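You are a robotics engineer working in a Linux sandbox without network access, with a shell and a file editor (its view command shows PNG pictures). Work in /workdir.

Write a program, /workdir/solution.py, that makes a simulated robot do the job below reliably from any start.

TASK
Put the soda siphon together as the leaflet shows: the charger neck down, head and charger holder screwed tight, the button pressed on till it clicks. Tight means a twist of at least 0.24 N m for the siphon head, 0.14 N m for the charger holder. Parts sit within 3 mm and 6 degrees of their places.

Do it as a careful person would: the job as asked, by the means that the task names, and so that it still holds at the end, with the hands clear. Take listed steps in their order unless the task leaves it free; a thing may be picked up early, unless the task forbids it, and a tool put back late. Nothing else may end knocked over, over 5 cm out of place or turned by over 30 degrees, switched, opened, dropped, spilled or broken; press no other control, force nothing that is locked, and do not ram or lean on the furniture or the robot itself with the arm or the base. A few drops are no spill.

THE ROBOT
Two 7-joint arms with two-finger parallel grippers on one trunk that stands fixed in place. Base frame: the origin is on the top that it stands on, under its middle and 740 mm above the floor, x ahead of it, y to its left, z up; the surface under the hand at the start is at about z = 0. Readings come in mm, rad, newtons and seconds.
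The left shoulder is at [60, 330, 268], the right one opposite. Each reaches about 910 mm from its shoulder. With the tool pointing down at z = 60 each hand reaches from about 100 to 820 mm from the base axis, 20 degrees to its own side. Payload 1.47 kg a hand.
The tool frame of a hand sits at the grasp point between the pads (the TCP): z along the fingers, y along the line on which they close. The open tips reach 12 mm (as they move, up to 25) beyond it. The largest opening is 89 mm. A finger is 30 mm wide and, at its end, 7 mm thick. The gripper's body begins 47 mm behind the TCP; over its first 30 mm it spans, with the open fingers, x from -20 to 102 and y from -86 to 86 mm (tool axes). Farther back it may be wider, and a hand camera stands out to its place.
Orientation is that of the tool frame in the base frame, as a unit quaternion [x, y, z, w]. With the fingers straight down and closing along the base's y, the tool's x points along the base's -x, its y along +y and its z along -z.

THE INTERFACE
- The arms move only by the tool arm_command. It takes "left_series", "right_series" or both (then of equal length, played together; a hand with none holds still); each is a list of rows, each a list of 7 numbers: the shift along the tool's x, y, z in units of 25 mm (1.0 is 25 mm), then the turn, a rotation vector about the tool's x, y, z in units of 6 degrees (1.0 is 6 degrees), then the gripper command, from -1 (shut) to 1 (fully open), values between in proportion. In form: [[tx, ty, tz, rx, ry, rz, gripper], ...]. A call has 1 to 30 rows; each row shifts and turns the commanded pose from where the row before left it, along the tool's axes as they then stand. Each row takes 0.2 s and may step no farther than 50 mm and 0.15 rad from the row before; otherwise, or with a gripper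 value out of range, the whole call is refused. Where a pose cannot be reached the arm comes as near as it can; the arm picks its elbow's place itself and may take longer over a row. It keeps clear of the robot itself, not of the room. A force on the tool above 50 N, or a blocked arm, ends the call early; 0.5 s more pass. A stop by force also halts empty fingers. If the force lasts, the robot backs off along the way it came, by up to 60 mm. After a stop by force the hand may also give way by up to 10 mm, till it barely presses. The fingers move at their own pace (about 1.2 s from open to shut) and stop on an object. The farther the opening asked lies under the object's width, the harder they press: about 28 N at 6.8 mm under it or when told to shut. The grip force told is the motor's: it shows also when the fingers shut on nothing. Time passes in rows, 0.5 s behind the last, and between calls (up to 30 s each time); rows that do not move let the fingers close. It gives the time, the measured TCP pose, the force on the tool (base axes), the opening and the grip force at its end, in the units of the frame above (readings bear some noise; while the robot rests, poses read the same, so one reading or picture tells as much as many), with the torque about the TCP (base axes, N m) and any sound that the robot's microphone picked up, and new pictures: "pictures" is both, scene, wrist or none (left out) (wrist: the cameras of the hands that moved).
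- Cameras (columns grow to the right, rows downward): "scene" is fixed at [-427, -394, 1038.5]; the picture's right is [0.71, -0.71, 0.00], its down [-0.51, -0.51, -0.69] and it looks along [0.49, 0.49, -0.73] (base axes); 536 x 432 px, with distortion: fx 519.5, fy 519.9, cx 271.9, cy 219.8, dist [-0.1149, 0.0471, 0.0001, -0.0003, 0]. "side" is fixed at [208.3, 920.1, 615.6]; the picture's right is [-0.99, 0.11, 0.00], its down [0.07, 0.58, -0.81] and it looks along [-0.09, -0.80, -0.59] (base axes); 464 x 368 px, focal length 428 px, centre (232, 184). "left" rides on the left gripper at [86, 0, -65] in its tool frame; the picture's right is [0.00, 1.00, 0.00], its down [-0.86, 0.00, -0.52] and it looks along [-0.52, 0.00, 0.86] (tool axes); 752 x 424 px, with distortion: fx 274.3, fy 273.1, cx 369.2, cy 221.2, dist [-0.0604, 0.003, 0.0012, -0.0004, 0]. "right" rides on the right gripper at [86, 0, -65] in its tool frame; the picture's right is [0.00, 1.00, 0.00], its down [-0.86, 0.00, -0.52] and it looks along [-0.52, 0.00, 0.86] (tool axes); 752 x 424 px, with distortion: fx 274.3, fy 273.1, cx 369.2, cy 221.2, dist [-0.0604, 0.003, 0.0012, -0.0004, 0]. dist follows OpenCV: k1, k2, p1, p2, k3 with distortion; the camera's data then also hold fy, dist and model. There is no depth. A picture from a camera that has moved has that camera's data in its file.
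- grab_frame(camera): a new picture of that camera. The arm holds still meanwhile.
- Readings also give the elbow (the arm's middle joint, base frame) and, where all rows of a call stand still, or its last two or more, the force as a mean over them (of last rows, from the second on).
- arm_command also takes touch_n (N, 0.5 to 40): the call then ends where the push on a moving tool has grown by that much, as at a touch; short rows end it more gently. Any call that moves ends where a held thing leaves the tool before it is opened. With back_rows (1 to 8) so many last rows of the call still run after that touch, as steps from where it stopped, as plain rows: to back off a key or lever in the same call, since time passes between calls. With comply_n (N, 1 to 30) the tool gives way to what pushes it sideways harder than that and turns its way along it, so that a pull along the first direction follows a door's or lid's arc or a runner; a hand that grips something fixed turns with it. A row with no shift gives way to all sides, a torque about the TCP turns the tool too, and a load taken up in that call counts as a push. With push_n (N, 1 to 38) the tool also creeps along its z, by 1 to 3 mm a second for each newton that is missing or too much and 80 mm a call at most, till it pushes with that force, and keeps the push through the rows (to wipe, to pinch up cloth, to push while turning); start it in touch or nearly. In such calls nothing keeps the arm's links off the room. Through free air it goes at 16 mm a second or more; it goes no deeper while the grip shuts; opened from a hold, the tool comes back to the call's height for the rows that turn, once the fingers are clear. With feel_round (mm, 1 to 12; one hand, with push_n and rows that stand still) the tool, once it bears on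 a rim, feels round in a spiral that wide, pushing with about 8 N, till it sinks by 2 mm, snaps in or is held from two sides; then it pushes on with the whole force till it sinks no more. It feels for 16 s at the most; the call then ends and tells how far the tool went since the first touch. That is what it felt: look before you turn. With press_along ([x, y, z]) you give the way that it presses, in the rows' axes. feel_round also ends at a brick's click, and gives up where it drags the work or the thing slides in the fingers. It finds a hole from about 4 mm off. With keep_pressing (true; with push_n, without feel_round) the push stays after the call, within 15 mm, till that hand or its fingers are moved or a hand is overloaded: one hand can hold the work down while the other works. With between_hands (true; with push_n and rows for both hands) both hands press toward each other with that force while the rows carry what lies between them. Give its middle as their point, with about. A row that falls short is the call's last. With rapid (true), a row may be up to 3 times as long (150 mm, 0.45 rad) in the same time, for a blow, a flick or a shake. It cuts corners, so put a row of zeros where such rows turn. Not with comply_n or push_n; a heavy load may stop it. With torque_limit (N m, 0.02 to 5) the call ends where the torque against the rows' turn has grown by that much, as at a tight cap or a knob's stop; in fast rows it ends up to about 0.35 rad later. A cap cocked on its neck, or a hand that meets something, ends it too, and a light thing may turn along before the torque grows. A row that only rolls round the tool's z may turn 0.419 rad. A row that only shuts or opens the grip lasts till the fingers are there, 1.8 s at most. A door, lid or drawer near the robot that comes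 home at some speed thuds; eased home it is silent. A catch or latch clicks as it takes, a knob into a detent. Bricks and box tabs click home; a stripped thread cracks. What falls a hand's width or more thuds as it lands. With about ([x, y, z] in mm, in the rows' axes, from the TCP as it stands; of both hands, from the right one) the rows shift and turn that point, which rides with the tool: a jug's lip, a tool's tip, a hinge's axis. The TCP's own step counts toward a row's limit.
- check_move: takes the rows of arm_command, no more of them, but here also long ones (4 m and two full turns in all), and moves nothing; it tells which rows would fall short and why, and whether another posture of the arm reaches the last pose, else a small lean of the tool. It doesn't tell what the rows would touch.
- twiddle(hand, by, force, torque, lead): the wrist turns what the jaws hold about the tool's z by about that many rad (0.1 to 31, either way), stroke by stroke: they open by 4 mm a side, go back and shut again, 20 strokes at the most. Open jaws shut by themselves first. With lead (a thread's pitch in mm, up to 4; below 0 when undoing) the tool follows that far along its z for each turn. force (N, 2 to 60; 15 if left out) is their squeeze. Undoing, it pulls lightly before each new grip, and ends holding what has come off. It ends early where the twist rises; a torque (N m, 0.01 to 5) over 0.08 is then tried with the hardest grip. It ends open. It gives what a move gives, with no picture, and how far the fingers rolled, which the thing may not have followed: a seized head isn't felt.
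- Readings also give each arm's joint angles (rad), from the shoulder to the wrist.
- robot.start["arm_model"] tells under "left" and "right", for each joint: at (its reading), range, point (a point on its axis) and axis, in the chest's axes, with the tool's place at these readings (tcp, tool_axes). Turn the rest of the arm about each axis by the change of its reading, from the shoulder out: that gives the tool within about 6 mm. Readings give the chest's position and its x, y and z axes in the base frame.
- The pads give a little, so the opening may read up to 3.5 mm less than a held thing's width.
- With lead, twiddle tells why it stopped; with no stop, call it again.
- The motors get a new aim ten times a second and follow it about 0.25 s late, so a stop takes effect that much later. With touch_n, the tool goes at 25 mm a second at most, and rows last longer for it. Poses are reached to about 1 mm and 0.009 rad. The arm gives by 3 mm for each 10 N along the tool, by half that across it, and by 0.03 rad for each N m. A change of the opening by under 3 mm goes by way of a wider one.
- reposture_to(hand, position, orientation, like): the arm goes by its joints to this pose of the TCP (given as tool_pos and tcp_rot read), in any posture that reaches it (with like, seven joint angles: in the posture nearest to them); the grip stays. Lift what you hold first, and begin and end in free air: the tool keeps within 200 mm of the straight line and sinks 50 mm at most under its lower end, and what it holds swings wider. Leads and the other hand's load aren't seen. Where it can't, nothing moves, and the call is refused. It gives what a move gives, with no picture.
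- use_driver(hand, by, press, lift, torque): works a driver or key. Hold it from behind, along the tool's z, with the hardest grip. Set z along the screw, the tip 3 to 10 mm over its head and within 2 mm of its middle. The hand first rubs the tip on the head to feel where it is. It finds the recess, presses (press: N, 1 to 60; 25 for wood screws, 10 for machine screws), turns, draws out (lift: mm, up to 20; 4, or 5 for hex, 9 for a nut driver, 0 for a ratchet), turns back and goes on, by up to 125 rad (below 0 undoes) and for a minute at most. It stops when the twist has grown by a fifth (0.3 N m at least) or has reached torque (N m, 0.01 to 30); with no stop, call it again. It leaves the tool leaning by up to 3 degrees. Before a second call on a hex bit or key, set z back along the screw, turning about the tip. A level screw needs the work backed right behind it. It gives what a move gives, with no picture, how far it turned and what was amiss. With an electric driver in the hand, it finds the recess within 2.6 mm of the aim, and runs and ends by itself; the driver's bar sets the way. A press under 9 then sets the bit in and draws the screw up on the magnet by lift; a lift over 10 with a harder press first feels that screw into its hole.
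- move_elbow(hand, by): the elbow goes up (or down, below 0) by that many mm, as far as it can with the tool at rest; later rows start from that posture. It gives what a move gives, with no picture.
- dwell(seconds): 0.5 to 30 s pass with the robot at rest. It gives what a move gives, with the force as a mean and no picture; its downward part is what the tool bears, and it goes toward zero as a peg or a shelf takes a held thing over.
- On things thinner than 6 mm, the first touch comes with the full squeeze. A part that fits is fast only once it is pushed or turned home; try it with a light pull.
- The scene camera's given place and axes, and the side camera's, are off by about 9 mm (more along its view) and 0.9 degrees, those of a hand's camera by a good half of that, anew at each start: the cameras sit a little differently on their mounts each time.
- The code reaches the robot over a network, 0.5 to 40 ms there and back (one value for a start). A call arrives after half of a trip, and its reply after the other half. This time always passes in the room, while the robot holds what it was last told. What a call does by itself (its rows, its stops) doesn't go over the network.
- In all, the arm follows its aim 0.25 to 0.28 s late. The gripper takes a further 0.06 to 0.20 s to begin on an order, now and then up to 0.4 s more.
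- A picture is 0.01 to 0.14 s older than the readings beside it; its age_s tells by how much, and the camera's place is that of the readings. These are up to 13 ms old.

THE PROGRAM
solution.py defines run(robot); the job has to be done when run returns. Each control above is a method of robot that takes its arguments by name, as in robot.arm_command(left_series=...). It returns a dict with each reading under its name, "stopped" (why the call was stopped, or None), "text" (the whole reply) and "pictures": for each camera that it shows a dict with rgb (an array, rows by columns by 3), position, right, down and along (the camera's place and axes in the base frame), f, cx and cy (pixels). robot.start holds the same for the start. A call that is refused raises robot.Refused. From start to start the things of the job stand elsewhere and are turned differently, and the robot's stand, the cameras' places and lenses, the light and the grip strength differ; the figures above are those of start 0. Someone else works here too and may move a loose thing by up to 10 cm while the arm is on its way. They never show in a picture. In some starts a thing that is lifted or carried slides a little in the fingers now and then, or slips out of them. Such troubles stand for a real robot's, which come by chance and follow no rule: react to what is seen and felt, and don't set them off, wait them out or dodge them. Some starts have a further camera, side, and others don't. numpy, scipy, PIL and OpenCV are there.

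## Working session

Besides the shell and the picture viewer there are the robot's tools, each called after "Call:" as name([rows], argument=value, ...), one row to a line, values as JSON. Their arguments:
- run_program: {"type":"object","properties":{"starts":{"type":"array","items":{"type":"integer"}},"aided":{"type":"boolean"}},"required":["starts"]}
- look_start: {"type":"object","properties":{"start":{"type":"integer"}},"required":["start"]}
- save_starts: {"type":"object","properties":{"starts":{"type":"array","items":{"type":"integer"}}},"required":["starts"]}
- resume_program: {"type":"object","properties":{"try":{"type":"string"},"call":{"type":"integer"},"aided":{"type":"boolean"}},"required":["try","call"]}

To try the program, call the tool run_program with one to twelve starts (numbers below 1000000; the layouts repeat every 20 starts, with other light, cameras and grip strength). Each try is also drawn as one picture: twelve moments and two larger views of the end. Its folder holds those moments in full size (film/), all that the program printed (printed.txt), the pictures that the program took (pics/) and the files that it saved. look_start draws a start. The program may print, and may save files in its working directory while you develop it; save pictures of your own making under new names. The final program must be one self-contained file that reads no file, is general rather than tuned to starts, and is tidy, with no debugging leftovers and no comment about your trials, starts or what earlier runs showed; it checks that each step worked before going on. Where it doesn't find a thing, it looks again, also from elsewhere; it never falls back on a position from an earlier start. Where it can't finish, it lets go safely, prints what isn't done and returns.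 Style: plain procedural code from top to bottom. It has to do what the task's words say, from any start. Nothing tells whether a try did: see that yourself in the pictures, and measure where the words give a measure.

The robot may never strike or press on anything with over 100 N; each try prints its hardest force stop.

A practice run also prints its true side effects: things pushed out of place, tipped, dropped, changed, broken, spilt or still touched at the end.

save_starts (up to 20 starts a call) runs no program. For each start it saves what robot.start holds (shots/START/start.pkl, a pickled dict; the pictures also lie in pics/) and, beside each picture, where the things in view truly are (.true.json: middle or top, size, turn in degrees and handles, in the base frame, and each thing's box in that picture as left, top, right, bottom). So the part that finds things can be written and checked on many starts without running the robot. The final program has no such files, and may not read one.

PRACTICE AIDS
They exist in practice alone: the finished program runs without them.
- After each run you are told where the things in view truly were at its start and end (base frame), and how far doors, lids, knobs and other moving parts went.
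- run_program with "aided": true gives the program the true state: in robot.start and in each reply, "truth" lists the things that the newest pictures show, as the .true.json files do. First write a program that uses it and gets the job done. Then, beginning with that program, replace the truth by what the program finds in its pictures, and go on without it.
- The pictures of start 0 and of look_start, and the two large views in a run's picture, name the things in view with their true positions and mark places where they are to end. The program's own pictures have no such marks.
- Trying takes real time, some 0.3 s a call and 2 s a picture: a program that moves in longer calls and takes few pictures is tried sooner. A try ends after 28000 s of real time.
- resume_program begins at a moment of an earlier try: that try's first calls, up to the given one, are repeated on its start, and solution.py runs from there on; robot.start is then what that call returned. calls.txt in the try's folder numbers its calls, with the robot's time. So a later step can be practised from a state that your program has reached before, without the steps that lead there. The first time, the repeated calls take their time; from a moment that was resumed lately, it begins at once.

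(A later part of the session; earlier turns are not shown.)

```bash
cd /workdir && cat dev/x_common.py dev/x_drop.py dev/loadrun.py dev/x_run.py | head -190
```

```text
def upd(cam='scene', show_names=()):
    r = state['robot'].grab_frame(camera=cam)
    w = true_world(r.get('truth'))
    world.update({k: v for k, v in w.items() if not any(l and l[0] == k for l in state['load'].values())})
    show(r, *show_names)
    return r
def settle(h, goal, n=2):
    for _ in range(n):
        play(h, rows_to(h, goal, 20.0) + still_rows(h, 1))
def best_way(hands, stages, width, load=None, skip=()):
    c = sorted([(r, h, i, j) for h in hands for r, i, j in rate_approaches(h, stages, width, load, skip)], key=lambda t: -t[0])
    for r, h, i, j in c[:6]:
        park(other_hand(h))
        if travel(h, j[0]):
            log('way', h, round(r, 1), j[0])
            return h, i
        if state['now']['stopped']: break
    raise Trouble('no way')
GR = {'bottle': (122, 36, 60), 'level tube': (32, 32, 52), 'riser tube': (124, 12, 40), 'gasket': (1, 31, 50), 'head': (50, 26, 46), 'button': (3, 19, 40), 'charger': (35, 18, 40), 'holder': (38, 36, 58)}
def pick1(name, hands=HANDS, yaws=None, lift=90, leans=(0,)):
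    tip, w, pre = GR[name]
    foot, rot = world[name]
    if yaws is None: yaws = np.arange(12) * math.pi / 6
    stages = [[(foot + UP * (tip + up + 12 * abs(math.sin(l))) - tip_reach(w) * tool_down(y, l)[:, 2], tool_down(y, l)) for up in (lift, 40, 0)] for y in yaws for l in leans]
    h, i = best_way(hands, stages, pre, skip=(name,))
    set_fingers(h, pre)
    settle(h, stages[i][1]); settle(h, stages[i][2])
    set_fingers(h, 0)
    log('gripped', name, opening_of(h), state['now'][h + '_gripper_force'])
    grip = compose(invert(tool_of(h)), world[name])
    slide(h, stages[i][0])
    log('lifted', opening_of(h), tool_of(h)[0] - stages[i][2][0])
    if opening_of(h) < 3:
        set_fingers(h, pre); slide(h, stages[i][0]); upd(h, [name]); upd('scene', [name]); return None
    state['load'][h] = (name, grip); del world[name]
    return h
def carry(h, spot, above, yaws=None, skip=()):
    name, grip = state['load'][h]
    if yaws is None: yaws = np.arange(12) * math.pi / 6
    stages = [[compose(standing(spot[0], spot[1], spot[2] + up, y), invert(grip)) for up in (above + 30, above, 0)] for y in yaws]
    h, i = best_way([h], stages, opening_of(h), state['load'][h], skip)
    settle(h, stages[i][1])
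    return stages[i][2]
def foot_of(h):
    return compose(tool_of(h), state['load'][h][1])[0]
def lower(h, goal, touch=3, stride=3):
    r = slide(h, goal, stride, touch_n=touch)
    log('lowered to foot', foot_of(h), 'F', np.array(state['now'][h + '_ft_force']), r)
def release(h, width, up=60):
    name, grip = state['load'][h]
    world[name] = compose(tool_of(h), grip)
    set_fingers(h, width); state['load'][h] = None
    slide(h, shifted(tool_of(h), UP * up))
def pick(name, **k):
    for _ in range(3):
        h = pick1(name, **k)
        if h: return h

_put_on = put_on
def put_on(hand):
    name = state['load'][hand][0]
    if name in state.setdefault('dropped', []):
        return _put_on(hand)
    state['dropped'].append(name)
    dice = np.random.default_rng(int(abs(world['bottle'][0][0]) * 100) + len(state['dropped']))
    spots = table_cells(20, 170).reshape(-1, 3)
    spots = spots[(room_distance(spots + UP * 30) > 90) & (room_distance(spots + UP * 200) > 90) & (np.linalg.norm(spots - [250, 0, 0], axis=1) < 450)]
    for spot in dice.permutation(spots)[:40]:
        h, d = dice.uniform(60, 130), heading(dice.uniform(0, 6.3))
        tip = turn_by([0, dice.choice([0.0, -1.0, 1.0, 0.6]), 0])
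        paths = [[shifted(compose((spot + UP * h, turn_by(UP * yaw) @ tip), invert(state['load'][hand][1])), k * d) for k in (-40, 20)] for yaw in YAWS]
        way = best_way(hand, paths, GRASP[name][1] + PLAY, (), None, state['load'][hand])
        if way and way['rating'] > 15 and travel(hand, way['postures'][0]): break
    else:
        return _put_on(hand)
    state['last seen'][name] = load_pose(hand)[0]
    state['load'][hand] = None
    state['width'][hand] = WIDEST
    play(hand, rows_to(hand, way['path'][1], 15) + still_rows(hand, 12))
    r = state['robot'].grab_frame(camera='scene')
    log('DROPPED', name, spot, 'h %.0f' % h, [(t['centre'], t['tilt']) for t in r['truth'] if t['name'] == LONG[name]])
    raise Trouble('test drop')
_finish = finish
def finish():
    _finish()
    print('\n' * 3000)
def load004(s):
    fresh(viz.start(s))
    fs=sorted(glob.glob(f'/workdir/runs/004_start{s}/sv_*.pkl'))+sorted(glob.glob(f'/workdir/runs/004_start{s}/cu_*.pkl'))
    views=[]
    for f in fs:
        v=old_view(f); v['truth']=true_world(state['now']['truth']); views.append(v)
    c=f'/tmp/mount{s}.pkl'
    if os.path.exists(c): state['mount'],state['points']=pickle.load(open(c,'rb'))
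    else:
        state['points']=calibrate(views); pickle.dump((state['mount'],state['points']),open(c,'wb'))
    return views
def rectify(v,origin,ex,ez,xr,zr,k=8,grid=5):
    xs=np.arange(xr[0]*k,xr[1]*k)/k; zs=np.arange(zr[1]*k,zr[0]*k,-1)/k
    P=origin+xs[None,:,None]*ex+zs[:,None,None]*ez
    px,_=project(v,P)
    im=cv2.remap(bgr(v),px.astype(np.float32),None,cv2.INTER_CUBIC)
    if grid:
        for x in range(int(np.ceil(xr[0]/grid))*grid,xr[1],grid):
            for z in range(int(np.ceil(zr[0]/grid))*grid,zr[1],grid):
                cv2.circle(im,(int((x-xr[0])*k),int((zr[1]-z)*k)),1 if (x%10 or z%10) else 2,(255,0,255),-1)
        for z in range(int(np.ceil(zr[0]/10))*10,zr[1],10): cv2.putText(im,str(z),(2,int((zr[1]-z)*k)+4),0,.45,(255,255,0),1)
        for x in range(int(np.ceil(xr[0]/10))*10,xr[1],10): cv2.putText(im,str(x),(int((x-xr[0])*k)-6,12),0,.45,(255,255,0),1)
    return im
def run(robot):
    begin0(robot); known16(); del world['head']
    SK = ('bottle', 'riser tube', 'gasket', 'level tube', 'head')
    state['width'].update(left=0, right=44); h = 'right'
    upd(h, ['head', 'bottle']); site = world['bottle'][0] * [1, 1, 0]
    if abs(world['head'][0][2] - 128) > 2: return
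    yaw = math.atan2(world['head'][1][1, 0], world['head'][1][0, 0])
    def grip_body(yaw, z, q7):
        st = [[(site + UP * (z + up), tool_down(yaw + a)) for up in (50, 0)] for a in ((0, math.pi) if yaw else np.arange(12) * .5236)]
        r, i, j = min(rate_approaches(h, st, 70, skip=SK + ('holder', 'charger'), swings=(0,)), key=lambda c: abs(c[2][0][6] - q7))
        set_fingers(h, 70); travel(h, j[0]); settle(h, st[i][0], 1); settle(h, st[i][1]); set_fingers(h, 0)
    p, r = tool_of('left'); set_fingers('left', WIDEST); slide('left', (p - 90 * unit(r[:, 2] * [1, 1, 0]), r)); slide('left', shifted(tool_of('left'), 40 * UP))
    grip_body(yaw, 128 + 24 + tip_reach(51), 2); brief(h, 'body grip'); log(opening_of(h))
    slide(h, shifted(tool_of(h), 2.5 * UP)); cmd(h, roll_rows(h, -2.4, 0.4)); cmd(h, still_rows(h, 3), push_n=6); side_hold('left', site, SK); brief(h, 'back', True); upd('scene')
    for i in range(8):
        r = cmd(h, roll_rows(h, 0.05, 0.025) + still_rows(h, 3), push_n=4); brief(h, 'fine')
        if abs(state['now'][h + '_wrist_torque'][2]) > 0.45: break
    brief(h, 'end', True)
    set_fingers(h, 70); slide(h, shifted(tool_of(h), 60 * UP))
    p, r = tool_of('left'); set_fingers('left', WIDEST); slide('left', (p - 60 * unit(r[:, 2] * [1, 1, 0]), r)); slide('left', shifted(tool_of('left'), 60 * UP)); park('left')
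    upd(h, ['head', 'bottle']); site = world['bottle'][0] * [1, 1, 0]
    yaw = math.atan2(world['head'][1][1, 0], world['head'][1][0, 0])
    # button
    h = pick('button', hands=['right'], leans=(0, 0.2, -0.2)); state['watch'] = ('siphon bottle', 'push button')
    name, grip = state['load'][h]; ty = math.atan2(grip[1][1, 0], -grip[1][0, 0])
    g = carry(h, site + 42 * heading(yaw) + UP * (128 + 47), 25, skip=SK); brief(h, 'over stem', True)
    lower(h, shifted(g, -3 * UP), 2, 2); brief(h, 'touch', True)
    for i in range(12):
        slide(h, shifted(tool_of(h), 0 * UP)) if 0 else cmd(h, [[*(tool_of(h)[1].T @ (-UP * 1.2) / 25), 0, 0, 0, -1]] + still_rows(h, 2)); brief(h, 'press')
        if 'click' in state['now']['text'] or state['now'][h + '_ft_force'][2] > 30: break
    brief(h, 'pressed', True)
    release(h, 40, 50); brief(h, 'off', True)
    # charger
    h = pick('charger', leans=(0, 0.2, -0.2)); state['watch'] = ('siphon bottle', 'gas charger')
    g = carry(h, site + UP * (128 + 45), 40, skip=SK + ('button',)); brief(h, 'over socket', True)
    lower(h, shifted(g, -8 * UP), 2, 3); brief(h, 'touch', True)
    release(h, 40, 50); brief(h, 'off', True)
    # holder
    h = pick('holder', hands=['right'], leans=(0, 0.2, -0.2, 0.4, -0.4)); state['watch'] = ('siphon bottle', 'charger holder')
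    SK += ('button', 'charger')
    g = carry(h, site + UP * (128 + 50), 75, skip=SK); brief(h, 'over charger', True)
    lower(h, shifted(g, -3 * UP), 3, 4); brief(h, 'touch', True); z0 = foot_of(h)[2]
    release(h, 58, 50); brief(h, 'off', True)
    del world['holder']; hw = world['head']
    side_hold('left', site, ('bottle', 'riser tube', 'gasket', 'level tube', 'charger'))
    grip_body(0, z0 + 42 + tip_reach(36), -2.5); brief(h, 'regrip', True)
    for i in range(3):
        state['now'] = robot.twiddle(hand=h, by=9, force=20, torque=0.22, lead=3); brief(h, 'twiddle', True)
        if i and abs(tool_of(h)[0][2] - z) < 0.7: break
        z = tool_of(h)[0][2]
    set_fingers(h, 0)
    for i in range(5):
        r = cmd(h, roll_rows(h, 0.05, 0.025) + still_rows(h, 3), push_n=4); brief(h, 'fine')
        if abs(state['now'][h + '_wrist_torque'][2]) > 0.25: break
    set_fingers(h, 70); slide(h, shifted(tool_of(h), 60 * UP)); upd(h, ['']); upd('scene')
```

```bash
cd /workdir && cat dev/off.py dev/p3_table.py; python - <<'E'
import pickle,glob
for s in ('031_start22','030_start38','030_start30'):
    print(s)
    for f in sorted(glob.glob(f'/workdir/runs/{s}/view*.pkl')):
        v=pickle.load(open(f,'rb'))
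        if 'head' in v['stack'] and 'button' not in v['stack']: print(f[-11:],v['t'],v['name'],list(v['stack']), v['raw truth'] and [(t['centre'],t['tilt']) for t in v['raw truth'] if t['name']=='siphon head'])
E
```

```text
import sys,glob,os,pickle,json
sys.path.insert(0,'/workdir/dev')
import viz
from viz import tile,big
_src=''.join(open(f).read() for f in sorted(glob.glob('/workdir/dev/p[0-9]*.py')))+open('/workdir/dev/devlog.py').read()
open('/tmp/all_src.py','w').write(_src)
exec(compile(_src,'/tmp/all_src.py','exec'))
def fresh(st):
    class R: start=st
    state.clear();world.clear(); stack.clear();begin0(R)
def old_view(f):
    d=pickle.load(open(f,'rb'));state['now']=d;v=make_view(d['cam'],d['pic']);v['file']=os.path.basename(f);return v
def bgr(v): return np.ascontiguousarray(v['rgb'][:,:,::-1])
exec(open('/workdir/dev/mock.py').read())
def load_views(run):
    V=[pickle.load(open(f,'rb')) for f in sorted(glob.glob(f'/workdir/runs/{run}/view*.pkl'))]
    for v in V: v.setdefault('held',None)
    return V
def set_joints(v):
    state['now']=dict(state['now'])
    for h in HANDS: state['now'][h+'_joint angles']=list(v['joints'][h]); state['now'][h+'_opening']=v['openings'][h]
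def layout(s):
    st=viz.start(s); state.clear(); world.clear(); stack.clear(); begin0(Mock(st)); state['save']=False
    vs=[make_view(n,p) for n,p in st['pictures'].items()]
    state['table']=pickle.load(open('/workdir/dev/tabs.pkl','rb'))[s%20]
    W=true_world(list(viz.things(s%20+20).values())); W.update(true_world(list(viz.things(s%20).values())))
    W.setdefault('rack',(W['riser tube'][0]*[1,1,0],W['riser tube'][1]))
    W.setdefault('leaflet',standing(480,40,0,math.radians(-150)))
    world.update(W)
def load_run(run, quiet=True):
    s=int(run.split('start')[1]); V=load_views(run)
    st=viz.start(s) if s<40 else viz.start(s%20)
    state.clear(); world.clear(); stack.clear(); begin0(Mock(st)); state['save']=False
    for v in V:
        if v['name'] in HANDS: state.setdefault(v['name']+' view',v)
    c=f'/tmp/cal_{run}.pkl'
    if os.path.exists(c): state['mount'],state['points'],state['table']=pickle.load(open(c,'rb'))
    else:
        S=[v for v in V if v['tag'] in ('start','survey')]; find_table(S[:4])
        state['points']=calibrate([v for v in S if v['name'] in HANDS]); pickle.dump((state['mount'],state['points'],state['table']),open(c,'wb'))
    T={}
    for v in V[::-1]: T.update(v['truth'])
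    if 'riser tube' in T: T.setdefault('rack',(T['riser tube'][0]*[1,1,0],T['riser tube'][1]))
    return V,T
def draw_fit(v,name,pose,k=4,size=110):
    e=outline(v,name,pose); c=project(v,middle_of(name,pose))[0]
    x0,y0=int(c[0])-size//2,int(c[1])-size//2
    im=cv2.warpAffine(bgr(v),np.array([[k,0,(-x0+.5)*k-.5],[0,k,(-y0+.5)*k-.5]]),(size*k,size*k),flags=cv2.INTER_CUBIC)
    if e:
        m=edge_match(e,e['pixels'],0.7)
        for p,q in zip(e['pixels'],m): cv2.circle(im,(int(((p[0]-x0+.5)*k-.5)*16),int(((p[1]-y0+.5)*k-.5)*16)),16,(0,255,0) if q>.4 else (255,255,0) if q>.1 else (255,0,255),-1,cv2.LINE_AA,4)
    return im
def at_view(run,n):
    v=pickle.load(open(f'/workdir/runs/{run}/view{n:03d}.pkl','rb'))
    s=int(run.split('start')[1]); layout(s%20)
    world.clear(); world.update(v['world']); stack.update(v['stack']); state['mount']=v['mounts']; state['load']=v['load']; set_joints(v)
    return v
def crop(v,c,size,k):
    x0,y0=int(c[0])-size[0]//2,int(c[1])-size[1]//2
    return cv2.warpAffine(bgr(v),np.array([[k,0,(-x0+.5)*k-.5],[0,k,(-y0+.5)*k-.5]]),(size[0]*k,size[1]*k),flags=cv2.INTER_CUBIC)


# ---------------------------------------------------------------- the table and the wall behind it

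def table_edgels(view):
    """Bits of edge where the table's yellow ends: their places on its level, outward directions and weights."""
    logs = cv2.GaussianBlur(np.log(view['rgb'].astype(np.float32) + 12), (0, 0), 1.5)
    yellow = logs @ np.array([0.5, 0.5, -1.0], np.float32)
    slope = np.stack([cv2.Scharr(yellow, -1, 1, 0), cv2.Scharr(yellow, -1, 0, 1)], -1) / 32
    ridge = cv2.Canny(*[(slope[..., i] * 20000).astype(np.int16) for i in (0, 1)], 100, 200, L2gradient=True) > 0
    pixels = np.argwhere(ridge & (depth_map(view) > 3000))[:, ::-1].astype(float)
    strength = np.linalg.norm(sample(slope, pixels), axis=1)
    inward = unit(sample(cv2.GaussianBlur(slope, (0, 0), 1.5), pixels))
    inside = sample(logs, pixels + 4 * inward)
    red, yellow = inside[:, 0] - inside[:, 1], inside[:, 1] - inside[:, 2]
    like = (inside.mean(1) > 4.2) & (red > -0.07) & (red < 0.22) & (yellow > 0.08) & (yellow < 0.55)
    places = on_level(view, pixels, 0.0)
    along = on_level(view, pixels + inward @ [[0, -1], [1, 0]], 0.0) - places
    weights = like * np.minimum(strength / 0.02, 1) * np.minimum(np.linalg.norm(along, axis=1), 5)
    keep = (weights > 0) & (np.linalg.norm(places, axis=1) < 1350)
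    return np.column_stack([places[:, :2], np.arctan2(along[:, 1], along[:, 0]) + math.pi / 2, weights])[keep]


def find_table(views):
    """Fit the table's rectangle to its edges in the pictures; the wall runs along the far edge."""
    edgels = np.vstack([table_edgels(view) for view in views])
    spots = np.column_stack([edgels[:, :2], 100 * np.cos(edgels[:, 2]), 100 * np.sin(edgels[:, 2])])
    crowds = np.array([edgels[near, 3].sum() for near in cKDTree(spots).query_ball_point(spots, 30)])
    edgels[:, 3] /= np.maximum(crowds / 40, 1)
    state['edgels'] = edgels  #DEV
    bins = np.arange(-1400.0, 1401, 5)
    best = -np.inf
    for yaw in np.radians(np.arange(-65, 65.1, 0.5)):
        score, centre = 0.0, np.zeros(3)
        for angle, size in zip((yaw, yaw + math.pi / 2), TABLE_SIZE):
            agree = np.cos(edgels[:, 2] - angle)
            out = edgels[:, :2] @ heading(angle)[:2] - np.sign(agree) * size / 2
            votes = np.histogram(out, bins, weights=edgels[:, 3] * np.exp((np.abs(agree) - 1) / 0.01))[0]
            votes = ndimage.gaussian_filter1d(votes, 2.0) - ndimage.gaussian_filter1d(votes, 12.0)
            for stands_on_it in (shoulder('left'), shoulder('right'), 480 * heading(yaw)):
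                votes[np.abs(bins[1:] - stands_on_it @ heading(angle)) > size / 2 - 20] = -np.inf
            score, centre = score + votes.max(), centre + heading(angle) * (bins[votes.argmax()] + 2.5)
        if score > best:
            best, state['table'] = score, (centre, turn_by(UP * yaw))
    state['table score'] = best  #DEV
031_start22
view030.pkl 276.2 right ['level tube', 'riser tube', 'gasket', 'head'] [([249.0, 159.0, 172.0], 0)]
view031.pkl 288.9 right ['level tube', 'riser tube', 'gasket', 'head'] [([249.0, 159.0, 172.0], 0)]
view032.pkl 292.0 right ['level tube', 'riser tube', 'gasket', 'head'] [([249.0, 159.0, 172.0], 0)]
view033.pkl 451.2 left ['level tube', 'riser tube', 'gasket', 'head'] [([202.0, 216.0, 163.0], 0)]
view034.pkl 454.4 left ['level tube', 'riser tube', 'gasket', 'head'] [([202.0, 216.0, 163.0], 0)]
view035.pkl 480.5 left ['level tube', 'riser tube', 'gasket', 'head'] [([212.0, 232.0, 163.0], 0)]
view036.pkl 483.7 left ['level tube', 'riser tube', 'gasket', 'head'] [([212.0, 232.0, 163.0], 0)]
view037.pkl 511.8 left ['level tube', 'riser tube', 'gasket', 'head'] [([212.0, 232.0, 163.0], 0)]
view038.pkl 548.4 left ['level tube', 'riser tube', 'gasket', 'head'] [([220.0, 238.0, 163.0], 0)]
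view039.pkl 551.5 left ['level tube', 'riser tube', 'gasket', 'head'] [([220.0, 238.0, 163.0], 0)]
view040.pkl 578.1 left ['level tube', 'riser tube', 'gasket', 'head'] [([220.0, 238.0, 163.0], 0)]
view041.pkl 588.8 left ['level tube', 'riser tube', 'gasket', 'head'] [([220.0, 238.0, 163.0], 0)]
030_start38
view084.pkl 895.6 right ['level tube', 'riser tube', 'gasket', 'head'] [([336.0, -524.0, 172.0], 0)]
view085.pkl 909.8 right ['level tube', 'riser tube', 'gasket', 'head'] [([336.0, -524.0, 172.0], 0)]
view086.pkl 913.0 right ['level tube', 'riser tube', 'gasket', 'head'] [([336.0, -524.0, 172.0], 0)]
view087.pkl 998.5 right ['level tube', 'riser tube', 'gasket', 'head'] [([367.0, -525.0, 172.0], 0)]
view088.pkl 1001.7 right ['level tube', 'riser tube', 'gasket', 'head'] [([367.0, -525.0, 172.0], 0)]
view089.pkl 1089.6 right ['level tube', 'riser tube', 'gasket', 'head'] [([389.0, -522.0, 172.0], 0)]
view090.pkl 1092.8 right ['level tube', 'riser tube', 'gasket', 'head'] [([389.0, -522.0, 172.0], 0)]
view091.pkl 1176.9 right ['level tube', 'riser tube', 'gasket', 'head'] [([401.0, -501.0, 172.0], 0)]
view092.pkl 1180.1 right ['level tube', 'riser tube', 'gasket', 'head'] [([401.0, -501.0, 172.0], 0)]
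view093.pkl 1202.7 right ['level tube', 'riser tube', 'gasket', 'head'] [([401.0, -501.0, 172.0], 0)]
view094.pkl 1205.9 right ['level tube', 'riser tube', 'gasket', 'head'] [([401.0, -501.0, 172.0], 0)]
view095.pkl 1291.0 right ['level tube', 'riser tube', 'gasket', 'head'] [([386.0, -506.0, 172.0], 0)]
view096.pkl 1294.2 right ['level tube', 'riser tube', 'gasket', 'head'] [([386.0, -506.0, 172.0], 0)]
view097.pkl 1382.8 right ['level tube', 'riser tube', 'gasket', 'head'] [([391.0, -532.0, 172.0], 0)]
view098.pkl 1386.0 right ['level tube', 'riser tube', 'gasket', 'head'] [([391.0, -532.0, 172.0], 0)]
view099.pkl 1473.8 right ['level tube', 'riser tube', 'gasket', 'head'] [([409.0, -543.0, 172.0], 0)]
view100.pkl 1477.1 right ['level tube', 'riser tube', 'gasket', 'head'] [([409.0, -543.0, 172.0], 0)]
view101.pkl 1498.6 right ['level tube', 'riser tube', 'gasket', 'head'] [([409.0, -543.0, 172.0], 0)]
view102.pkl 1501.8 right ['level tube', 'riser tube', 'gasket', 'head'] [([409.0, -543.0, 172.0], 0)]
view103.pkl 1590.1 right ['level tube', 'riser tube', 'gasket', 'head'] [([434.0, -534.0, 172.0], 0)]
view104.pkl 1593.2 right ['level tube', 'riser tube', 'gasket', 'head'] [([434.0, -534.0, 172.0], 0)]
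view105.pkl 1681.3 right ['level tube', 'riser tube', 'gasket', 'head'] [([450.0, -540.0, 172.0], 0)]
view106.pkl 1684.4 right ['level tube', 'riser tube', 'gasket', 'head'] [([450.0, -540.0, 172.0], 0)]
view107.pkl 1771.0 right ['level tube', 'riser tube', 'gasket', 'head'] [([465.0, -561.0, 172.0], 0)]
view108.pkl 1774.2 right ['level tube', 'riser tube', 'gasket', 'head'] [([465.0, -561.0, 172.0], 0)]
view109.pkl 1795.2 right ['level tube', 'riser tube', 'gasket', 'head'] [([465.0, -561.0, 172.0], 0)]
view110.pkl 1798.3 right ['level tube', 'riser tube', 'gasket', 'head'] [([465.0, -561.0, 172.0], 0)]
view111.pkl 1884.9 right ['level tube', 'riser tube', 'gasket', 'head'] [([482.0, -574.0, 172.0], 0)]
view112.pkl 1888.1 right ['level tube', 'riser tube', 'gasket', 'head'] [([482.0, -574.0, 172.0], 0)]
view113.pkl 1973.0 right ['level tube', 'riser tube', 'gasket', 'head'] [([514.0, -610.0, 172.0], 0)]
view114.pkl 1976.2 right ['level tube', 'riser tube', 'gasket', 'head'] [([514.0, -610.0, 172.0], 0)]
view115.pkl 2068.7 right ['level tube', 'riser tube', 'gasket', 'head'] [([537.0, -568.0, 172.0], 0)]
view116.pkl 2071.9 right ['level tube', 'riser tube', 'gasket', 'head'] [([537.0, -568.0, 172.0], 0)]
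view117.pkl 2092.8 right ['level tube', 'riser tube', 'gasket', 'head'] [([537.0, -568.0, 172.0], 0)]
view118.pkl 2095.9 right ['level tube', 'riser tube', 'gasket', 'head'] [([537.0, -568.0, 172.0], 0)]
view119.pkl 2182.2 right ['level tube', 'riser tube', 'gasket', 'head'] [([533.0, -587.0, 172.0], 0)]
view120.pkl 2185.3 right ['level tube', 'riser tube', 'gasket', 'head'] [([533.0, -587.0, 172.0], 0)]
view121.pkl 2274.2 right ['level tube', 'riser tube', 'gasket', 'head'] [([551.0, -633.0, 172.0], 0)]
view122.pkl 2277.4 right ['level tube', 'riser tube', 'gasket', 'head'] [([551.0, -633.0, 172.0], 0)]
view123.pkl 2363.2 right ['level tube', 'riser tube', 'gasket', 'head'] [([599.0, -649.0, 172.0], 0)]
view124.pkl 2366.4 right ['level tube', 'riser tube', 'gasket', 'head'] [([599.0, -649.0, 172.0], 0)]
view125.pkl 2385.2 right ['level tube', 'riser tube', 'gasket', 'head'] [([599.0, -649.0, 172.0], 0)]
view126.pkl 2388.4 right ['level tube', 'riser tube', 'gasket', 'head'] [([599.0, -649.0, 172.0], 0)]
view127.pkl 2493.8 right ['level tube', 'riser tube', 'gasket', 'head'] [([628.0, -644.0, 172.0], 0)]
view128.pkl 2497.0 right ['level tube', 'riser tube', 'gasket', 'head'] [([628.0, -644.0, 172.0], 0)]
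view129.pkl 2582.5 right ['level tube', 'riser tube', 'gasket', 'head'] [([620.0, -631.0, 172.0], 0)]
view130.pkl 2585.7 right ['level tube', 'riser tube', 'gasket', 'head'] [([620.0, -631.0, 172.0], 0)]
view131.pkl 2672.4 right ['level tube', 'riser tube', 'gasket', 'head'] [([600.0, -658.0, 172.0], 0)]
view132.pkl 2675.6 right ['level tube', 'riser tube', 'gasket', 'head'] [([600.0, -658.0, 172.0], 0)]
view133.pkl 2697.3 right ['level tube', 'riser tube', 'gasket', 'head'] [([600.0, -658.0, 172.0], 0)]
view134.pkl 2700.6 right ['level tube', 'riser tube', 'gasket', 'head'] [([600.0, -658.0, 172.0], 0)]
view135.pkl 2790.2 right ['level tube', 'riser tube', 'gasket', 'head'] [([610.0, -681.0, 172.0], 0)]
view136.pkl 2793.4 right ['level tube', 'riser tube', 'gasket', 'head'] [([610.0, -681.0, 172.0], 0)]
030_start30
view058.pkl 683.5 left ['level tube', 'riser tube', 'gasket', 'head'] [([89.0, -121.0, 172.0], 0)]
view059.pkl 703.9 right ['level tube', 'riser tube', 'gasket', 'head'] [([89.0, -121.0, 172.0], 0)]
view060.pkl 707.1 right ['level tube', 'riser tube', 'gasket', 'head'] [([89.0, -121.0, 172.0], 0)]
view061.pkl 797.4 right ['level tube', 'riser tube', 'gasket', 'head'] [([88.0, -101.0, 172.0], 0)]
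view062.pkl 800.6 right ['level tube', 'riser tube', 'gasket', 'head'] [([88.0, -101.0, 172.0], 0)]
view063.pkl 888.8 right ['level tube', 'riser tube', 'gasket', 'head'] [([126.0, -84.0, 172.0], 0)]
view064.pkl 892.0 right ['level tube', 'riser tube', 'gasket', 'head'] [([126.0, -84.0, 172.0], 0)]
view065.pkl 982.5 right ['level tube', 'riser tube', 'gasket', 'head'] [([130.0, -62.0, 172.0], 0)]
view066.pkl 985.8 right ['level tube', 'riser tube', 'gasket', 'head'] [([130.0, -62.0, 172.0], 0)]
view067.pkl 1019.5 left ['level tube', 'riser tube', 'gasket', 'head'] [([130.0, -62.0, 172.0], 0)]
view068.pkl 1022.7 left ['level tube', 'riser tube', 'gasket', 'head'] [([130.0, -62.0, 172.0], 0)]
view069.pkl 1103.4 left ['level tube', 'riser tube', 'gasket', 'head'] [([141.0, -48.0, 172.0], 0)]
view070.pkl 1106.6 left ['level tube', 'riser tube', 'gasket', 'head'] [([141.0, -48.0, 172.0], 0)]
view071.pkl 1186.5 left ['level tube', 'riser tube', 'gasket', 'head'] [([122.0, -46.0, 172.0], 0)]
view072.pkl 1189.7 left ['level tube', 'riser tube', 'gasket', 'head'] [([122.0, -46.0, 172.0], 0)]
view073.pkl 1271.5 left ['level tube', 'riser tube', 'gasket', 'head'] [([99.0, -88.0, 172.0], 0)]
view074.pkl 1274.7 left ['level tube', 'riser tube', 'gasket', 'head'] [([99.0, -88.0, 172.0], 0)]
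view075.pkl 1308.1 right ['level tube', 'riser tube', 'gasket', 'head'] [([99.0, -88.0, 172.0], 0)]
view076.pkl 1311.3 right ['level tube', 'riser tube', 'gasket', 'head'] [([99.0, -88.0, 172.0], 0)]
view077.pkl 1397.7 right ['level tube', 'riser tube', 'gasket', 'head'] [([134.0, -102.0, 172.0], 0)]
view078.pkl 1400.9 right ['level tube', 'riser tube', 'gasket', 'head'] [([134.0, -102.0, 172.0], 0)]
view079.pkl 1493.5 right ['level tube', 'riser tube', 'gasket', 'head'] [([135.0, -86.0, 172.0], 0)]
view080.pkl 1496.7 right ['level tube', 'riser tube', 'gasket', 'head'] [([135.0, -86.0, 172.0], 0)]
view081.pkl 1590.7 right ['level tube', 'riser tube', 'gasket', 'head'] [([114.0, -24.0, 172.0], 0)]
view082.pkl 1593.9 right ['level tube', 'riser tube', 'gasket', 'head'] [([114.0, -24.0, 172.0], 0)]
view083.pkl 1629.0 left ['level tube', 'riser tube', 'gasket', 'head'] [([114.0, -24.0, 172.0], 0)]
view084.pkl 1632.2 left ['level tube', 'riser tube', 'gasket', 'head'] [([114.0, -24.0, 172.0], 0)]
view085.pkl 1713.6 left ['level tube', 'riser tube', 'gasket', 'head'] [([112.0, -69.0, 172.0], 0)]
view086.pkl 1716.8 left ['level tube', 'riser tube', 'gasket', 'head'] [([112.0, -69.0, 172.0], 0)]
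view087.pkl 1796.5 left ['level tube', 'riser tube', 'gasket', 'head'] [([134.0, -103.0, 172.0], 0)]
view088.pkl 1799.7 left ['level tube', 'riser tube', 'gasket', 'head'] [([134.0, -103.0, 172.0], 0)]
view089.pkl 1882.8 left ['level tube', 'riser tube', 'gasket', 'head'] [([120.0, -104.0, 172.0], 0)]
view090.pkl 1886.0 left ['level tube', 'riser tube', 'gasket', 'head'] [([120.0, -104.0, 172.0], 0)]
view091.pkl 1915.5 right ['level tube', 'riser tube', 'gasket', 'head'] [([120.0, -104.0, 172.0], 0)]
view092.pkl 1918.7 right ['level tube', 'riser tube', 'gasket', 'head'] [([120.0, -104.0, 172.0], 0)]
view093.pkl 2006.2 right ['level tube', 'riser tube', 'gasket', 'head'] [([145.0, -105.0, 172.0], 0)]
view094.pkl 2009.4 right ['level tube', 'riser tube', 'gasket', 'head'] [([145.0, -105.0, 172.0], 0)]
view095.pkl 2090.5 right ['level tube', 'riser tube', 'gasket', 'head'] [([187.0, -69.0, 172.0], 0)]
view096.pkl 2093.7 right ['level tube', 'riser tube', 'gasket', 'head'] [([187.0, -69.0, 172.0], 0)]
view097.pkl 2173.8 right ['level tube', 'riser tube', 'gasket', 'head'] [([169.0, -18.0, 172.0], 0)]
view098.pkl 2177.0 right ['level tube', 'riser tube', 'gasket', 'head'] [([169.0, -18.0, 172.0], 0)]
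view099.pkl 2198.6 right ['level tube', 'riser tube', 'gasket', 'head'] [([169.0, -18.0, 172.0], 0)]
view100.pkl 2201.8 right ['level tube', 'riser tube', 'gasket', 'head'] [([169.0, -18.0, 172.0], 0)]
view101.pkl 2288.8 right ['level tube', 'riser tube', 'gasket', 'head'] [([139.0, -21.0, 172.0], 0)]
view102.pkl 2291.9 right ['level tube', 'riser tube', 'gasket', 'head'] [([139.0, -21.0, 172.0], 0)]
view103.pkl 2380.3 right ['level tube', 'riser tube', 'gasket', 'head'] [([182.0, 18.0, 172.0], 0)]
view104.pkl 2383.5 right ['level tube', 'riser tube', 'gasket', 'head'] [([182.0, 18.0, 172.0], 0)]
view105.pkl 2471.7 right ['level tube', 'riser tube', 'gasket', 'head'] [([149.0, 9.0, 172.0], 0)]
view106.pkl 2474.9 right ['level tube', 'riser tube', 'gasket', 'head'] [([149.0, 9.0, 172.0], 0)]
view107.pkl 2494.7 right ['level tube', 'riser tube', 'gasket', 'head'] [([149.0, 9.0, 172.0], 0)]
view108.pkl 2497.9 right ['level tube', 'riser tube', 'gasket', 'head'] [([149.0, 9.0, 172.0], 0)]
view109.pkl 2599.7 right ['level tube', 'riser tube', 'gasket', 'head'] [([155.0, 30.0, 163.0], 0)]
view110.pkl 2602.9 right ['level tube', 'riser tube', 'gasket', 'head'] [([155.0, 30.0, 163.0], 0)]
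view111.pkl 2632.7 right ['level tube', 'riser tube', 'gasket', 'head'] [([155.0, 31.0, 163.0], 0)]
view112.pkl 2670.8 right ['level tube', 'riser tube', 'gasket', 'head'] [([156.0, 38.0, 163.0], 0)]
view113.pkl 2674.0 right ['level tube', 'riser tube', 'gasket', 'head'] [([156.0, 38.0, 163.0], 0)]
view114.pkl 2700.3 left ['level tube', 'riser tube', 'gasket', 'head'] [([156.0, 38.0, 163.0], 0)]
view115.pkl 2729.4 left ['level tube', 'riser tube', 'gasket', 'head'] [([156.0, 38.0, 163.0], 0)]
view116.pkl 2733.4 left ['level tube', 'riser tube', 'gasket', 'head'] [([156.0, 38.0, 163.0], 0)]
view117.pkl 2735.3 left ['level tube', 'riser tube', 'gasket', 'head'] [([156.0, 38.0, 163.0], 0)]
view118.pkl 2737.6 left ['level tube', 'riser tube', 'gasket', 'head'] [([156.0, 38.0, 163.0], 0)]
view119.pkl 2747.5 right ['level tube', 'riser tube', 'gasket', 'head'] [([156.0, 38.0, 163.0], 0)]
view120.pkl 2763.7 left ['level tube', 'riser tube', 'gasket', 'head'] [([156.0, 38.0, 163.0], 0)]
view121.pkl 2781.3 left ['level tube', 'riser tube', 'gasket', 'head'] [([156.0, 38.0, 163.0], 0)]
```

```bash
cd /workdir && for s in 030_start38 030_start30; do echo == $s; awk '/lowered head/{f=1} f' runs/$s/printed.txt | grep -v '^$' | grep -v "  call " | cut -c1-190 | head -70; done
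```

```text
== 030_start38
[890]   lowered head short 0.7 aside [-0.86  0.52] [ 0.4 -0.2 -4.4] 
[896]   look bottle [ 328.62 -498.5     0.  ] 0.71 off truth [-3.38 -1.5   0.  ] true tilt 0 head off truth [-2.6  -1.58  0.2 ] yaw 1 true tilt 0
[896]   seated head [ 328.54 -498.49  136.95] 0.69 off truth [-2.68 -1.57 -0.05] yaw 1 true tilt 0 
The head is in place.
[896] plan_screwing head right rating 24 [ 0.56 -0.9  -0.81  2.39 -0.61  1.48 -2.4 ] tool z [ 0.  0. -1.]
[913]   above bottle [ 332.04 -497.93    0.  ] 0.66 off truth [ 0.04 -0.93  0.  ] true tilt 0 head off truth [ 0.82 -1.02  0.2 ] yaw 0 true tilt 0
[913]   seated head [ 332.03 -497.9   138.1 ] 0.70 off truth [ 0.8  -0.98  1.1 ] yaw 0 true tilt 0 
[926]   shut on head 26.4 27.8 [-0.4 -0.4 -0.2]
[930]   turned 1.61 of 5.40 z 212.4 [-0.3  0.2 -0.2] T 0.02
[936]   shut on head 25.7 28.0 [ 0.6 -0.4 -0.1]
[939]   turned 0.61 of 5.40 z 213.6 [ 0.   0.  -0.1] T 0.03
[945]   shut on head 26.0 28.3 [ 0.7  0.3 -0.3]
[947]   turned 0.56 of 5.40 z 212.4 [-0.3  0.1  0.3] T -0.01
[953]   shut on head 25.4 27.9 [ 0.  -0.3  0.9]
[955]   turned 0.53 of 5.40 z 212.6 [ 0.1 -0.3  0.6] T 0.04
[961]   shut on head 25.8 28.1 [ 0.1  0.5 -0.3]
[964]   turned 0.63 of 5.40 z 212.3 [-0.4 -0.6  0.3] T 0.04
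[969]   shut on head 25.9 27.7 [ 0.1 -0.4 -0.6]
[973]   turned 1.29 of 5.40 z 211.8 [0.  0.3 0.4] T 0.01
[979]   shut on head 26.1 27.2 [0.6 0.3 0.6]
[981]   turned 0.51 of 5.40 z 212.8 [ 0.3 -0.4  0.2] T -0.02
[987]   shut on head 26.6 27.8 [ 0.  -0.5 -0.5]
[990]   turned 0.67 of 5.40 z 210.4 [-0.4 -0.2  0.1] T -0.01
[1002]   above bottle [ 349.12 -505.78    0.  ] 0.48 off truth [ 0.12 -0.78  0.  ] true tilt 0 head off truth [ 0.52 -1.21 -2.56] yaw -4 true tilt 0
[1002]   seated head [ 348.72 -505.27  137.44] 0.56 off truth [ 0.12 -0.71  0.44] yaw -4 true tilt 0 
[1016]   shut on head 25.7 28.0 [-0.5  0.7  0.3]
[1019]   turned 0.63 of 5.40 z 214.7 [-0.7 -0.3  0.6] T -0.02
[1025]   shut on head 26.2 28.6 [-0.3  0.5  0. ]
[1027]   turned 0.63 of 5.40 z 213.4 [ 1.  -0.9  1. ] T 0.02
[1033]   shut on head 26.1 27.8 [-0.8 -0.9  0. ]
[1036]   turned 0.76 of 5.40 z 213.2 [-0.3 -0.2  1.4] T -0.01
[1042]   shut on head 26.3 27.6 [-0.8  0.  -0.3]
[1044]   turned 0.62 of 5.40 z 211.7 [ 0.1 -1.3  0.4] T -0.02
[1050]   shut on head 26.6 27.2 [-0.3 -0.1  0.6]
[1053]   turned 0.89 of 5.40 z 212.0 [-0.5 -0.4  0.7] T 0.02
[1059]   shut on head 26.0 28.1 [-0.4  0.7  0.2]
[1064]   turned 2.06 of 5.40 z 211.2 [0.9 1.1 0.7] T 0.04
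[1070]   shut on head 26.5 27.6 [-0.4 -0.3  0.7]
[1073]   turned 0.56 of 5.40 z 210.9 [-0.3 -0.7  0. ] T -0.03
[1078]   shut on head 26.6 28.0 [ 0.6 -0.4  0.7]
[1081]   turned 0.57 of 5.40 z 211.2 [0.2 0.7 0. ] T -0.01
[1093]   above bottle [ 365.53 -511.42    0.  ] 0.50 off truth [ 0.53 -0.42  0.  ] true tilt 0 head off truth [ 1.45 -1.05 -2.69] yaw -4 true tilt 0
[1093]   seated head [ 365.   -510.84  137.41] 0.57 off truth [ 0.92 -0.46  0.41] yaw -4 true tilt 0 
[1107]   shut on head 26.5 28.0 [-0.1  0.5  0.2]
[1110]   turned 0.90 of 5.40 z 212.8 [-0.6 -0.2  0.6] T -0.03
[1116]   shut on head 25.3 27.9 [1.3 0.3 1.1]
[1119]   turned 0.64 of 5.40 z 214.2 [0.5 0.4 1.1] T 0.0
[1124]   shut on head 26.0 28.1 [ 0.3 -0.8  0.1]
[1127]   turned 0.60 of 5.40 z 213.0 [0.6 0.2 1.6] T -0.02
[1132]   shut on head 25.8 27.8 [ 0.1 -0.5  0.3]
[1135]   turned 0.55 of 5.40 z 212.5 [0.4 0.8 1.2] T -0.02
[1140]   shut on head 25.7 27.5 [-0.6 -0.4  0.1]
[1143]   turned 0.80 of 5.40 z 213.4 [-0.6  0.6  1. ] T -0.01
[1149]   shut on head 26.5 28.2 [0.8 0.7 0.4]
[1151]   turned 0.62 of 5.40 z 212.4 [-0.2  0.5 -0.6] T 0.01
[1157]   shut on head 26.2 27.7 [ 0.3 -0.3  0.7]
[1160]   turned 0.60 of 5.40 z 211.9 [-0.5  1.1  0. ] T 0.01
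[1165]   shut on head 26.2 27.5 [ 0.2 -0.4  0.4]
[1168]   turned 0.81 of 5.40 z 211.7 [0.  0.2 0.8] T 0.0
[1180]   above bottle [ 381.91 -521.      0.  ] 0.53 off truth [ 0.91 -1.    0.  ] true tilt 0 head off truth [ 0.69 -0.89 -2.17] yaw -1 true tilt 0
[1180]   seated head [ 381.63 -520.71  138.  ] 0.66 off truth [ 0.41 -0.6   1.  ] yaw -1 true tilt 0 
Trouble: the head does not screw down.
[1193] ^
[1195] plan_screwing head right rating 1 [ 0.24 -0.45 -0.66  2.27 -0.29  1.25 -2.72] tool z [ 0.  0. -1.]
[1206]   above bottle [ 381.65 -520.89    0.  ] 0.70 off truth [ 0.65 -0.89  0.  ] true tilt 0 head off truth [ 0.44 -0.79  0.2 ] yaw -1 true tilt 0
[1206]   seated head [ 381.65 -520.83  137.67] 0.72 off truth [ 0.43 -0.72  0.67] yaw -1 true tilt 0 
[1221]   shut on head 26.1 28.0 [ 0.6 -0.1 -0.1]
[1224]   turned 0.57 of 5.40 z 213.7 [0.5 0.3 0.3] T 0.0
[1229]   shut on head 25.7 27.6 [-0.1 -0.3 -0.1]
[1232]   turned 0.63 of 5.40 z 213.3 [-0.9 -0.8  0. ] T 0.01
== 030_start30
[678]   lowered head short 3.2 aside [-0.33 -0.12] [-0.4 -1.  -4.8] 
[684]   look bottle [101.01 -96.79   0.  ] 0.63 off truth [-1.99  1.21  0.  ] true tilt 0 head off truth [-1.74  0.39  0.2 ] yaw 0 true tilt 0
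[684]   seated head [100.83 -96.67 136.78] 0.59 off truth [-1.92  0.51 -0.22] yaw 0 true tilt 0 
The head is in place.
[684] plan_screwing head right rating 27 [ 2.22 -1.06 -0.54  2.59 -0.46  1.55 -1.9 ] tool z [ 0.  0. -1.]
[707]   above bottle [102.41 -96.04   0.  ] 0.66 off truth [-0.59  1.96  0.  ] true tilt 0 head off truth [-0.34  1.15  0.2 ] yaw 0 true tilt 0
[707]   seated head [102.61 -96.   136.31] 0.70 off truth [-0.14  1.18 -0.69] yaw 0 true tilt 0 
[723]   shut on head 26.7 28.3 [-0.6  0.   0.2]
[727]   turned 1.36 of 5.40 z 211.9 [0.3 0.4 0.6] T -0.03
[733]   shut on head 26.5 28.0 [-0.7  0.6 -0.3]
[736]   turned 0.62 of 5.40 z 212.9 [-0.6 -0.3 -0.1] T -0.02
[741]   shut on head 25.9 27.2 [0.  0.4 0.2]
[744]   turned 0.72 of 5.40 z 212.7 [-0.5  0.4  0.3] T -0.03
[750]   shut on head 25.4 27.3 [ 0.  -0.1  0.1]
[753]   turned 0.56 of 5.40 z 212.1 [-0.4  1.4  0.2] T 0.03
[758]   shut on head 25.6 28.1 [0.8 0.7 0.7]
[761]   turned 0.80 of 5.40 z 211.1 [0.2 0.  0.7] T -0.02
[767]   shut on head 26.5 27.9 [0.2 0.8 0.5]
[770]   turned 1.18 of 5.40 z 210.6 [ 0.4 -0.2  0.5] T 0.05
[777]   shut on head 26.4 27.5 [ 0.7 -0.3 -0.4]
[779]   turned 0.81 of 5.40 z 210.8 [-0.5 -0.4 -0.9] T 0.04
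[785]   shut on head 25.7 28.3 [ 0.3  0.  -0.5]
[788]   turned 0.85 of 5.40 z 211.1 [-0.3  0.3 -0.5] T 0.03
[801]   above bottle [105.28 -78.01   0.  ] 0.54 off truth [-0.72  0.99  0.  ] true tilt 0 head off truth [-0.02  1.62 -3.66] yaw 1 true tilt 0
[801]   seated head [105.03 -78.23 136.14] 0.69 off truth [-0.27  1.4  -0.86] yaw 1 true tilt 0 
[815]   shut on head 26.1 27.6 [ 1.3 -0.9 -0.4]
[818]   turned 0.91 of 5.40 z 213.4 [ 0.5 -0.2  1.2] T 0.0
[826]   shut on head 26.7 28.3 [ 0.  -1.1  0.8]
[828]   turned 0.70 of 5.40 z 212.2 [-0.1  0.1 -0.7] T -0.01
[834]   shut on head 26.7 28.2 [ 0.1  0.9 -0.9]
[837]   turned 0.85 of 5.40 z 211.9 [ 0.6 -0.1  0.5] T 0.02
[843]   shut on head 26.3 27.9 [ 0.6 -0.3  0.2]
[845]   turned 0.54 of 5.40 z 212.2 [ 0.5 -0.1  0.7] T 0.01
[851]   shut on head 26.5 28.2 [ 0.4 -0.3  0.5]
[853]   turned 0.62 of 5.40 z 212.4 [-0.3 -0.2  0.3] T -0.04
[859]   shut on head 25.9 27.7 [ 0.  -1.  -0.3]
[862]   turned 0.78 of 5.40 z 210.8 [ 0.5 -0.3  0.5] T -0.02
[868]   shut on head 25.9 27.3 [0.  0.4 1. ]
[870]   turned 0.57 of 5.40 z 210.7 [-1.4 -0.5  1. ] T 0.02
[877]   shut on head 25.6 28.2 [ 0.4 -0.4 -0.3]
[880]   turned 0.57 of 5.40 z 210.2 [1.9 0.2 0.8] T 0.0
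[892]   above bottle [108.97 -60.57   0.  ] 0.61 off truth [-1.03  1.43  0.  ] true tilt 0 head off truth [-0.1   1.76 -3.24] yaw 0 true tilt 0
[892]   seated head [108.61 -60.66 135.87] 0.76 off truth [-0.46  1.67 -1.13] yaw 0 true tilt 0 
[908]   shut on head 25.8 27.7 [ 0.2 -0.1 -0.5]
[911]   turned 0.85 of 5.40 z 212.8 [-0.3  0.2 -1. ] T 0.03
[917]   shut on head 26.4 27.6 [0.  1.  0.5]
[920]   turned 0.74 of 5.40 z 212.7 [ 0.6 -0.4  0.9] T 0.01
[926]   shut on head 25.8 28.0 [-0.1  0.2  1.2]
[930]   turned 2.12 of 5.40 z 211.2 [-0.4  0.6  1.1] T 0.05
[937]   shut on head 25.5 28.1 [ 0.3 -0.1  0.7]
[939]   turned 0.53 of 5.40 z 210.8 [-0.7  1.3  0.7] T 0.01
[945]   shut on head 25.5 28.1 [-0.4 -0.5  0.3]
[948]   turned 0.52 of 5.40 z 211.4 [ 0.6 -0.4  0.4] T -0.01
[954]   shut on head 25.7 28.0 [-0.1 -0.1  0.7]
[957]   turned 0.62 of 5.40 z 210.6 [-0.2 -0.4  0.4] T 0.05
[962]   shut on head 26.3 27.4 [-0.6 -0.2 -0.1]
[965]   turned 0.56 of 5.40 z 209.8 [ 0.  -1.8  1. ] T -0.02
[971]   shut on head 25.5 28.1 [ 0.5  1.1 -1.4]
[974]   turned 0.54 of 5.40 z 210.1 [0.1 2.  0.5] T -0.04
[986]   above bottle [112.72 -39.62   0.  ] 0.57 off truth [-0.28  1.38  0.  ] true tilt 0 head off truth [ 0.02  1.01 -3.91] yaw 1 true tilt 0
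[986]   seated head [112.33 -39.9  135.49] 0.75 off truth [-0.37  0.73 -1.51] yaw 1 true tilt 0 
Trouble: the head does not screw down.
[999] ^
[1000] plan_screwing head left rating 27 [ 0.65 -0.46  0.67  2.28  0.29  1.24  2.56] tool z [ 0.  0. -1.]
[1023]   above bottle [113.34 -41.72  -0.  ] 0.58 off truth [ 0.34 -0.72 -0.  ] true tilt 0 head off truth [ 0.64 -1.09 -1.51] yaw -0 true tilt 0
[1023]   seated head [113.38 -41.82 135.66] 0.61 off truth [ 0.69 -1.19 -1.34] yaw -0 true tilt 0 
[1038]   shut on head 26.6 27.3 [-0.2  0.1 -0.8]
[1042]   turned 1.39 of 5.40 z 211.3 [-0.7  0.   0.1] T 0.02
[1048]   shut on head 26.4 27.9 [ 1.3 -0.8 -0.5]
[1051]   turned 0.56 of 5.40 z 211.5 [0.2 0.8 0.2] T 0.0
```

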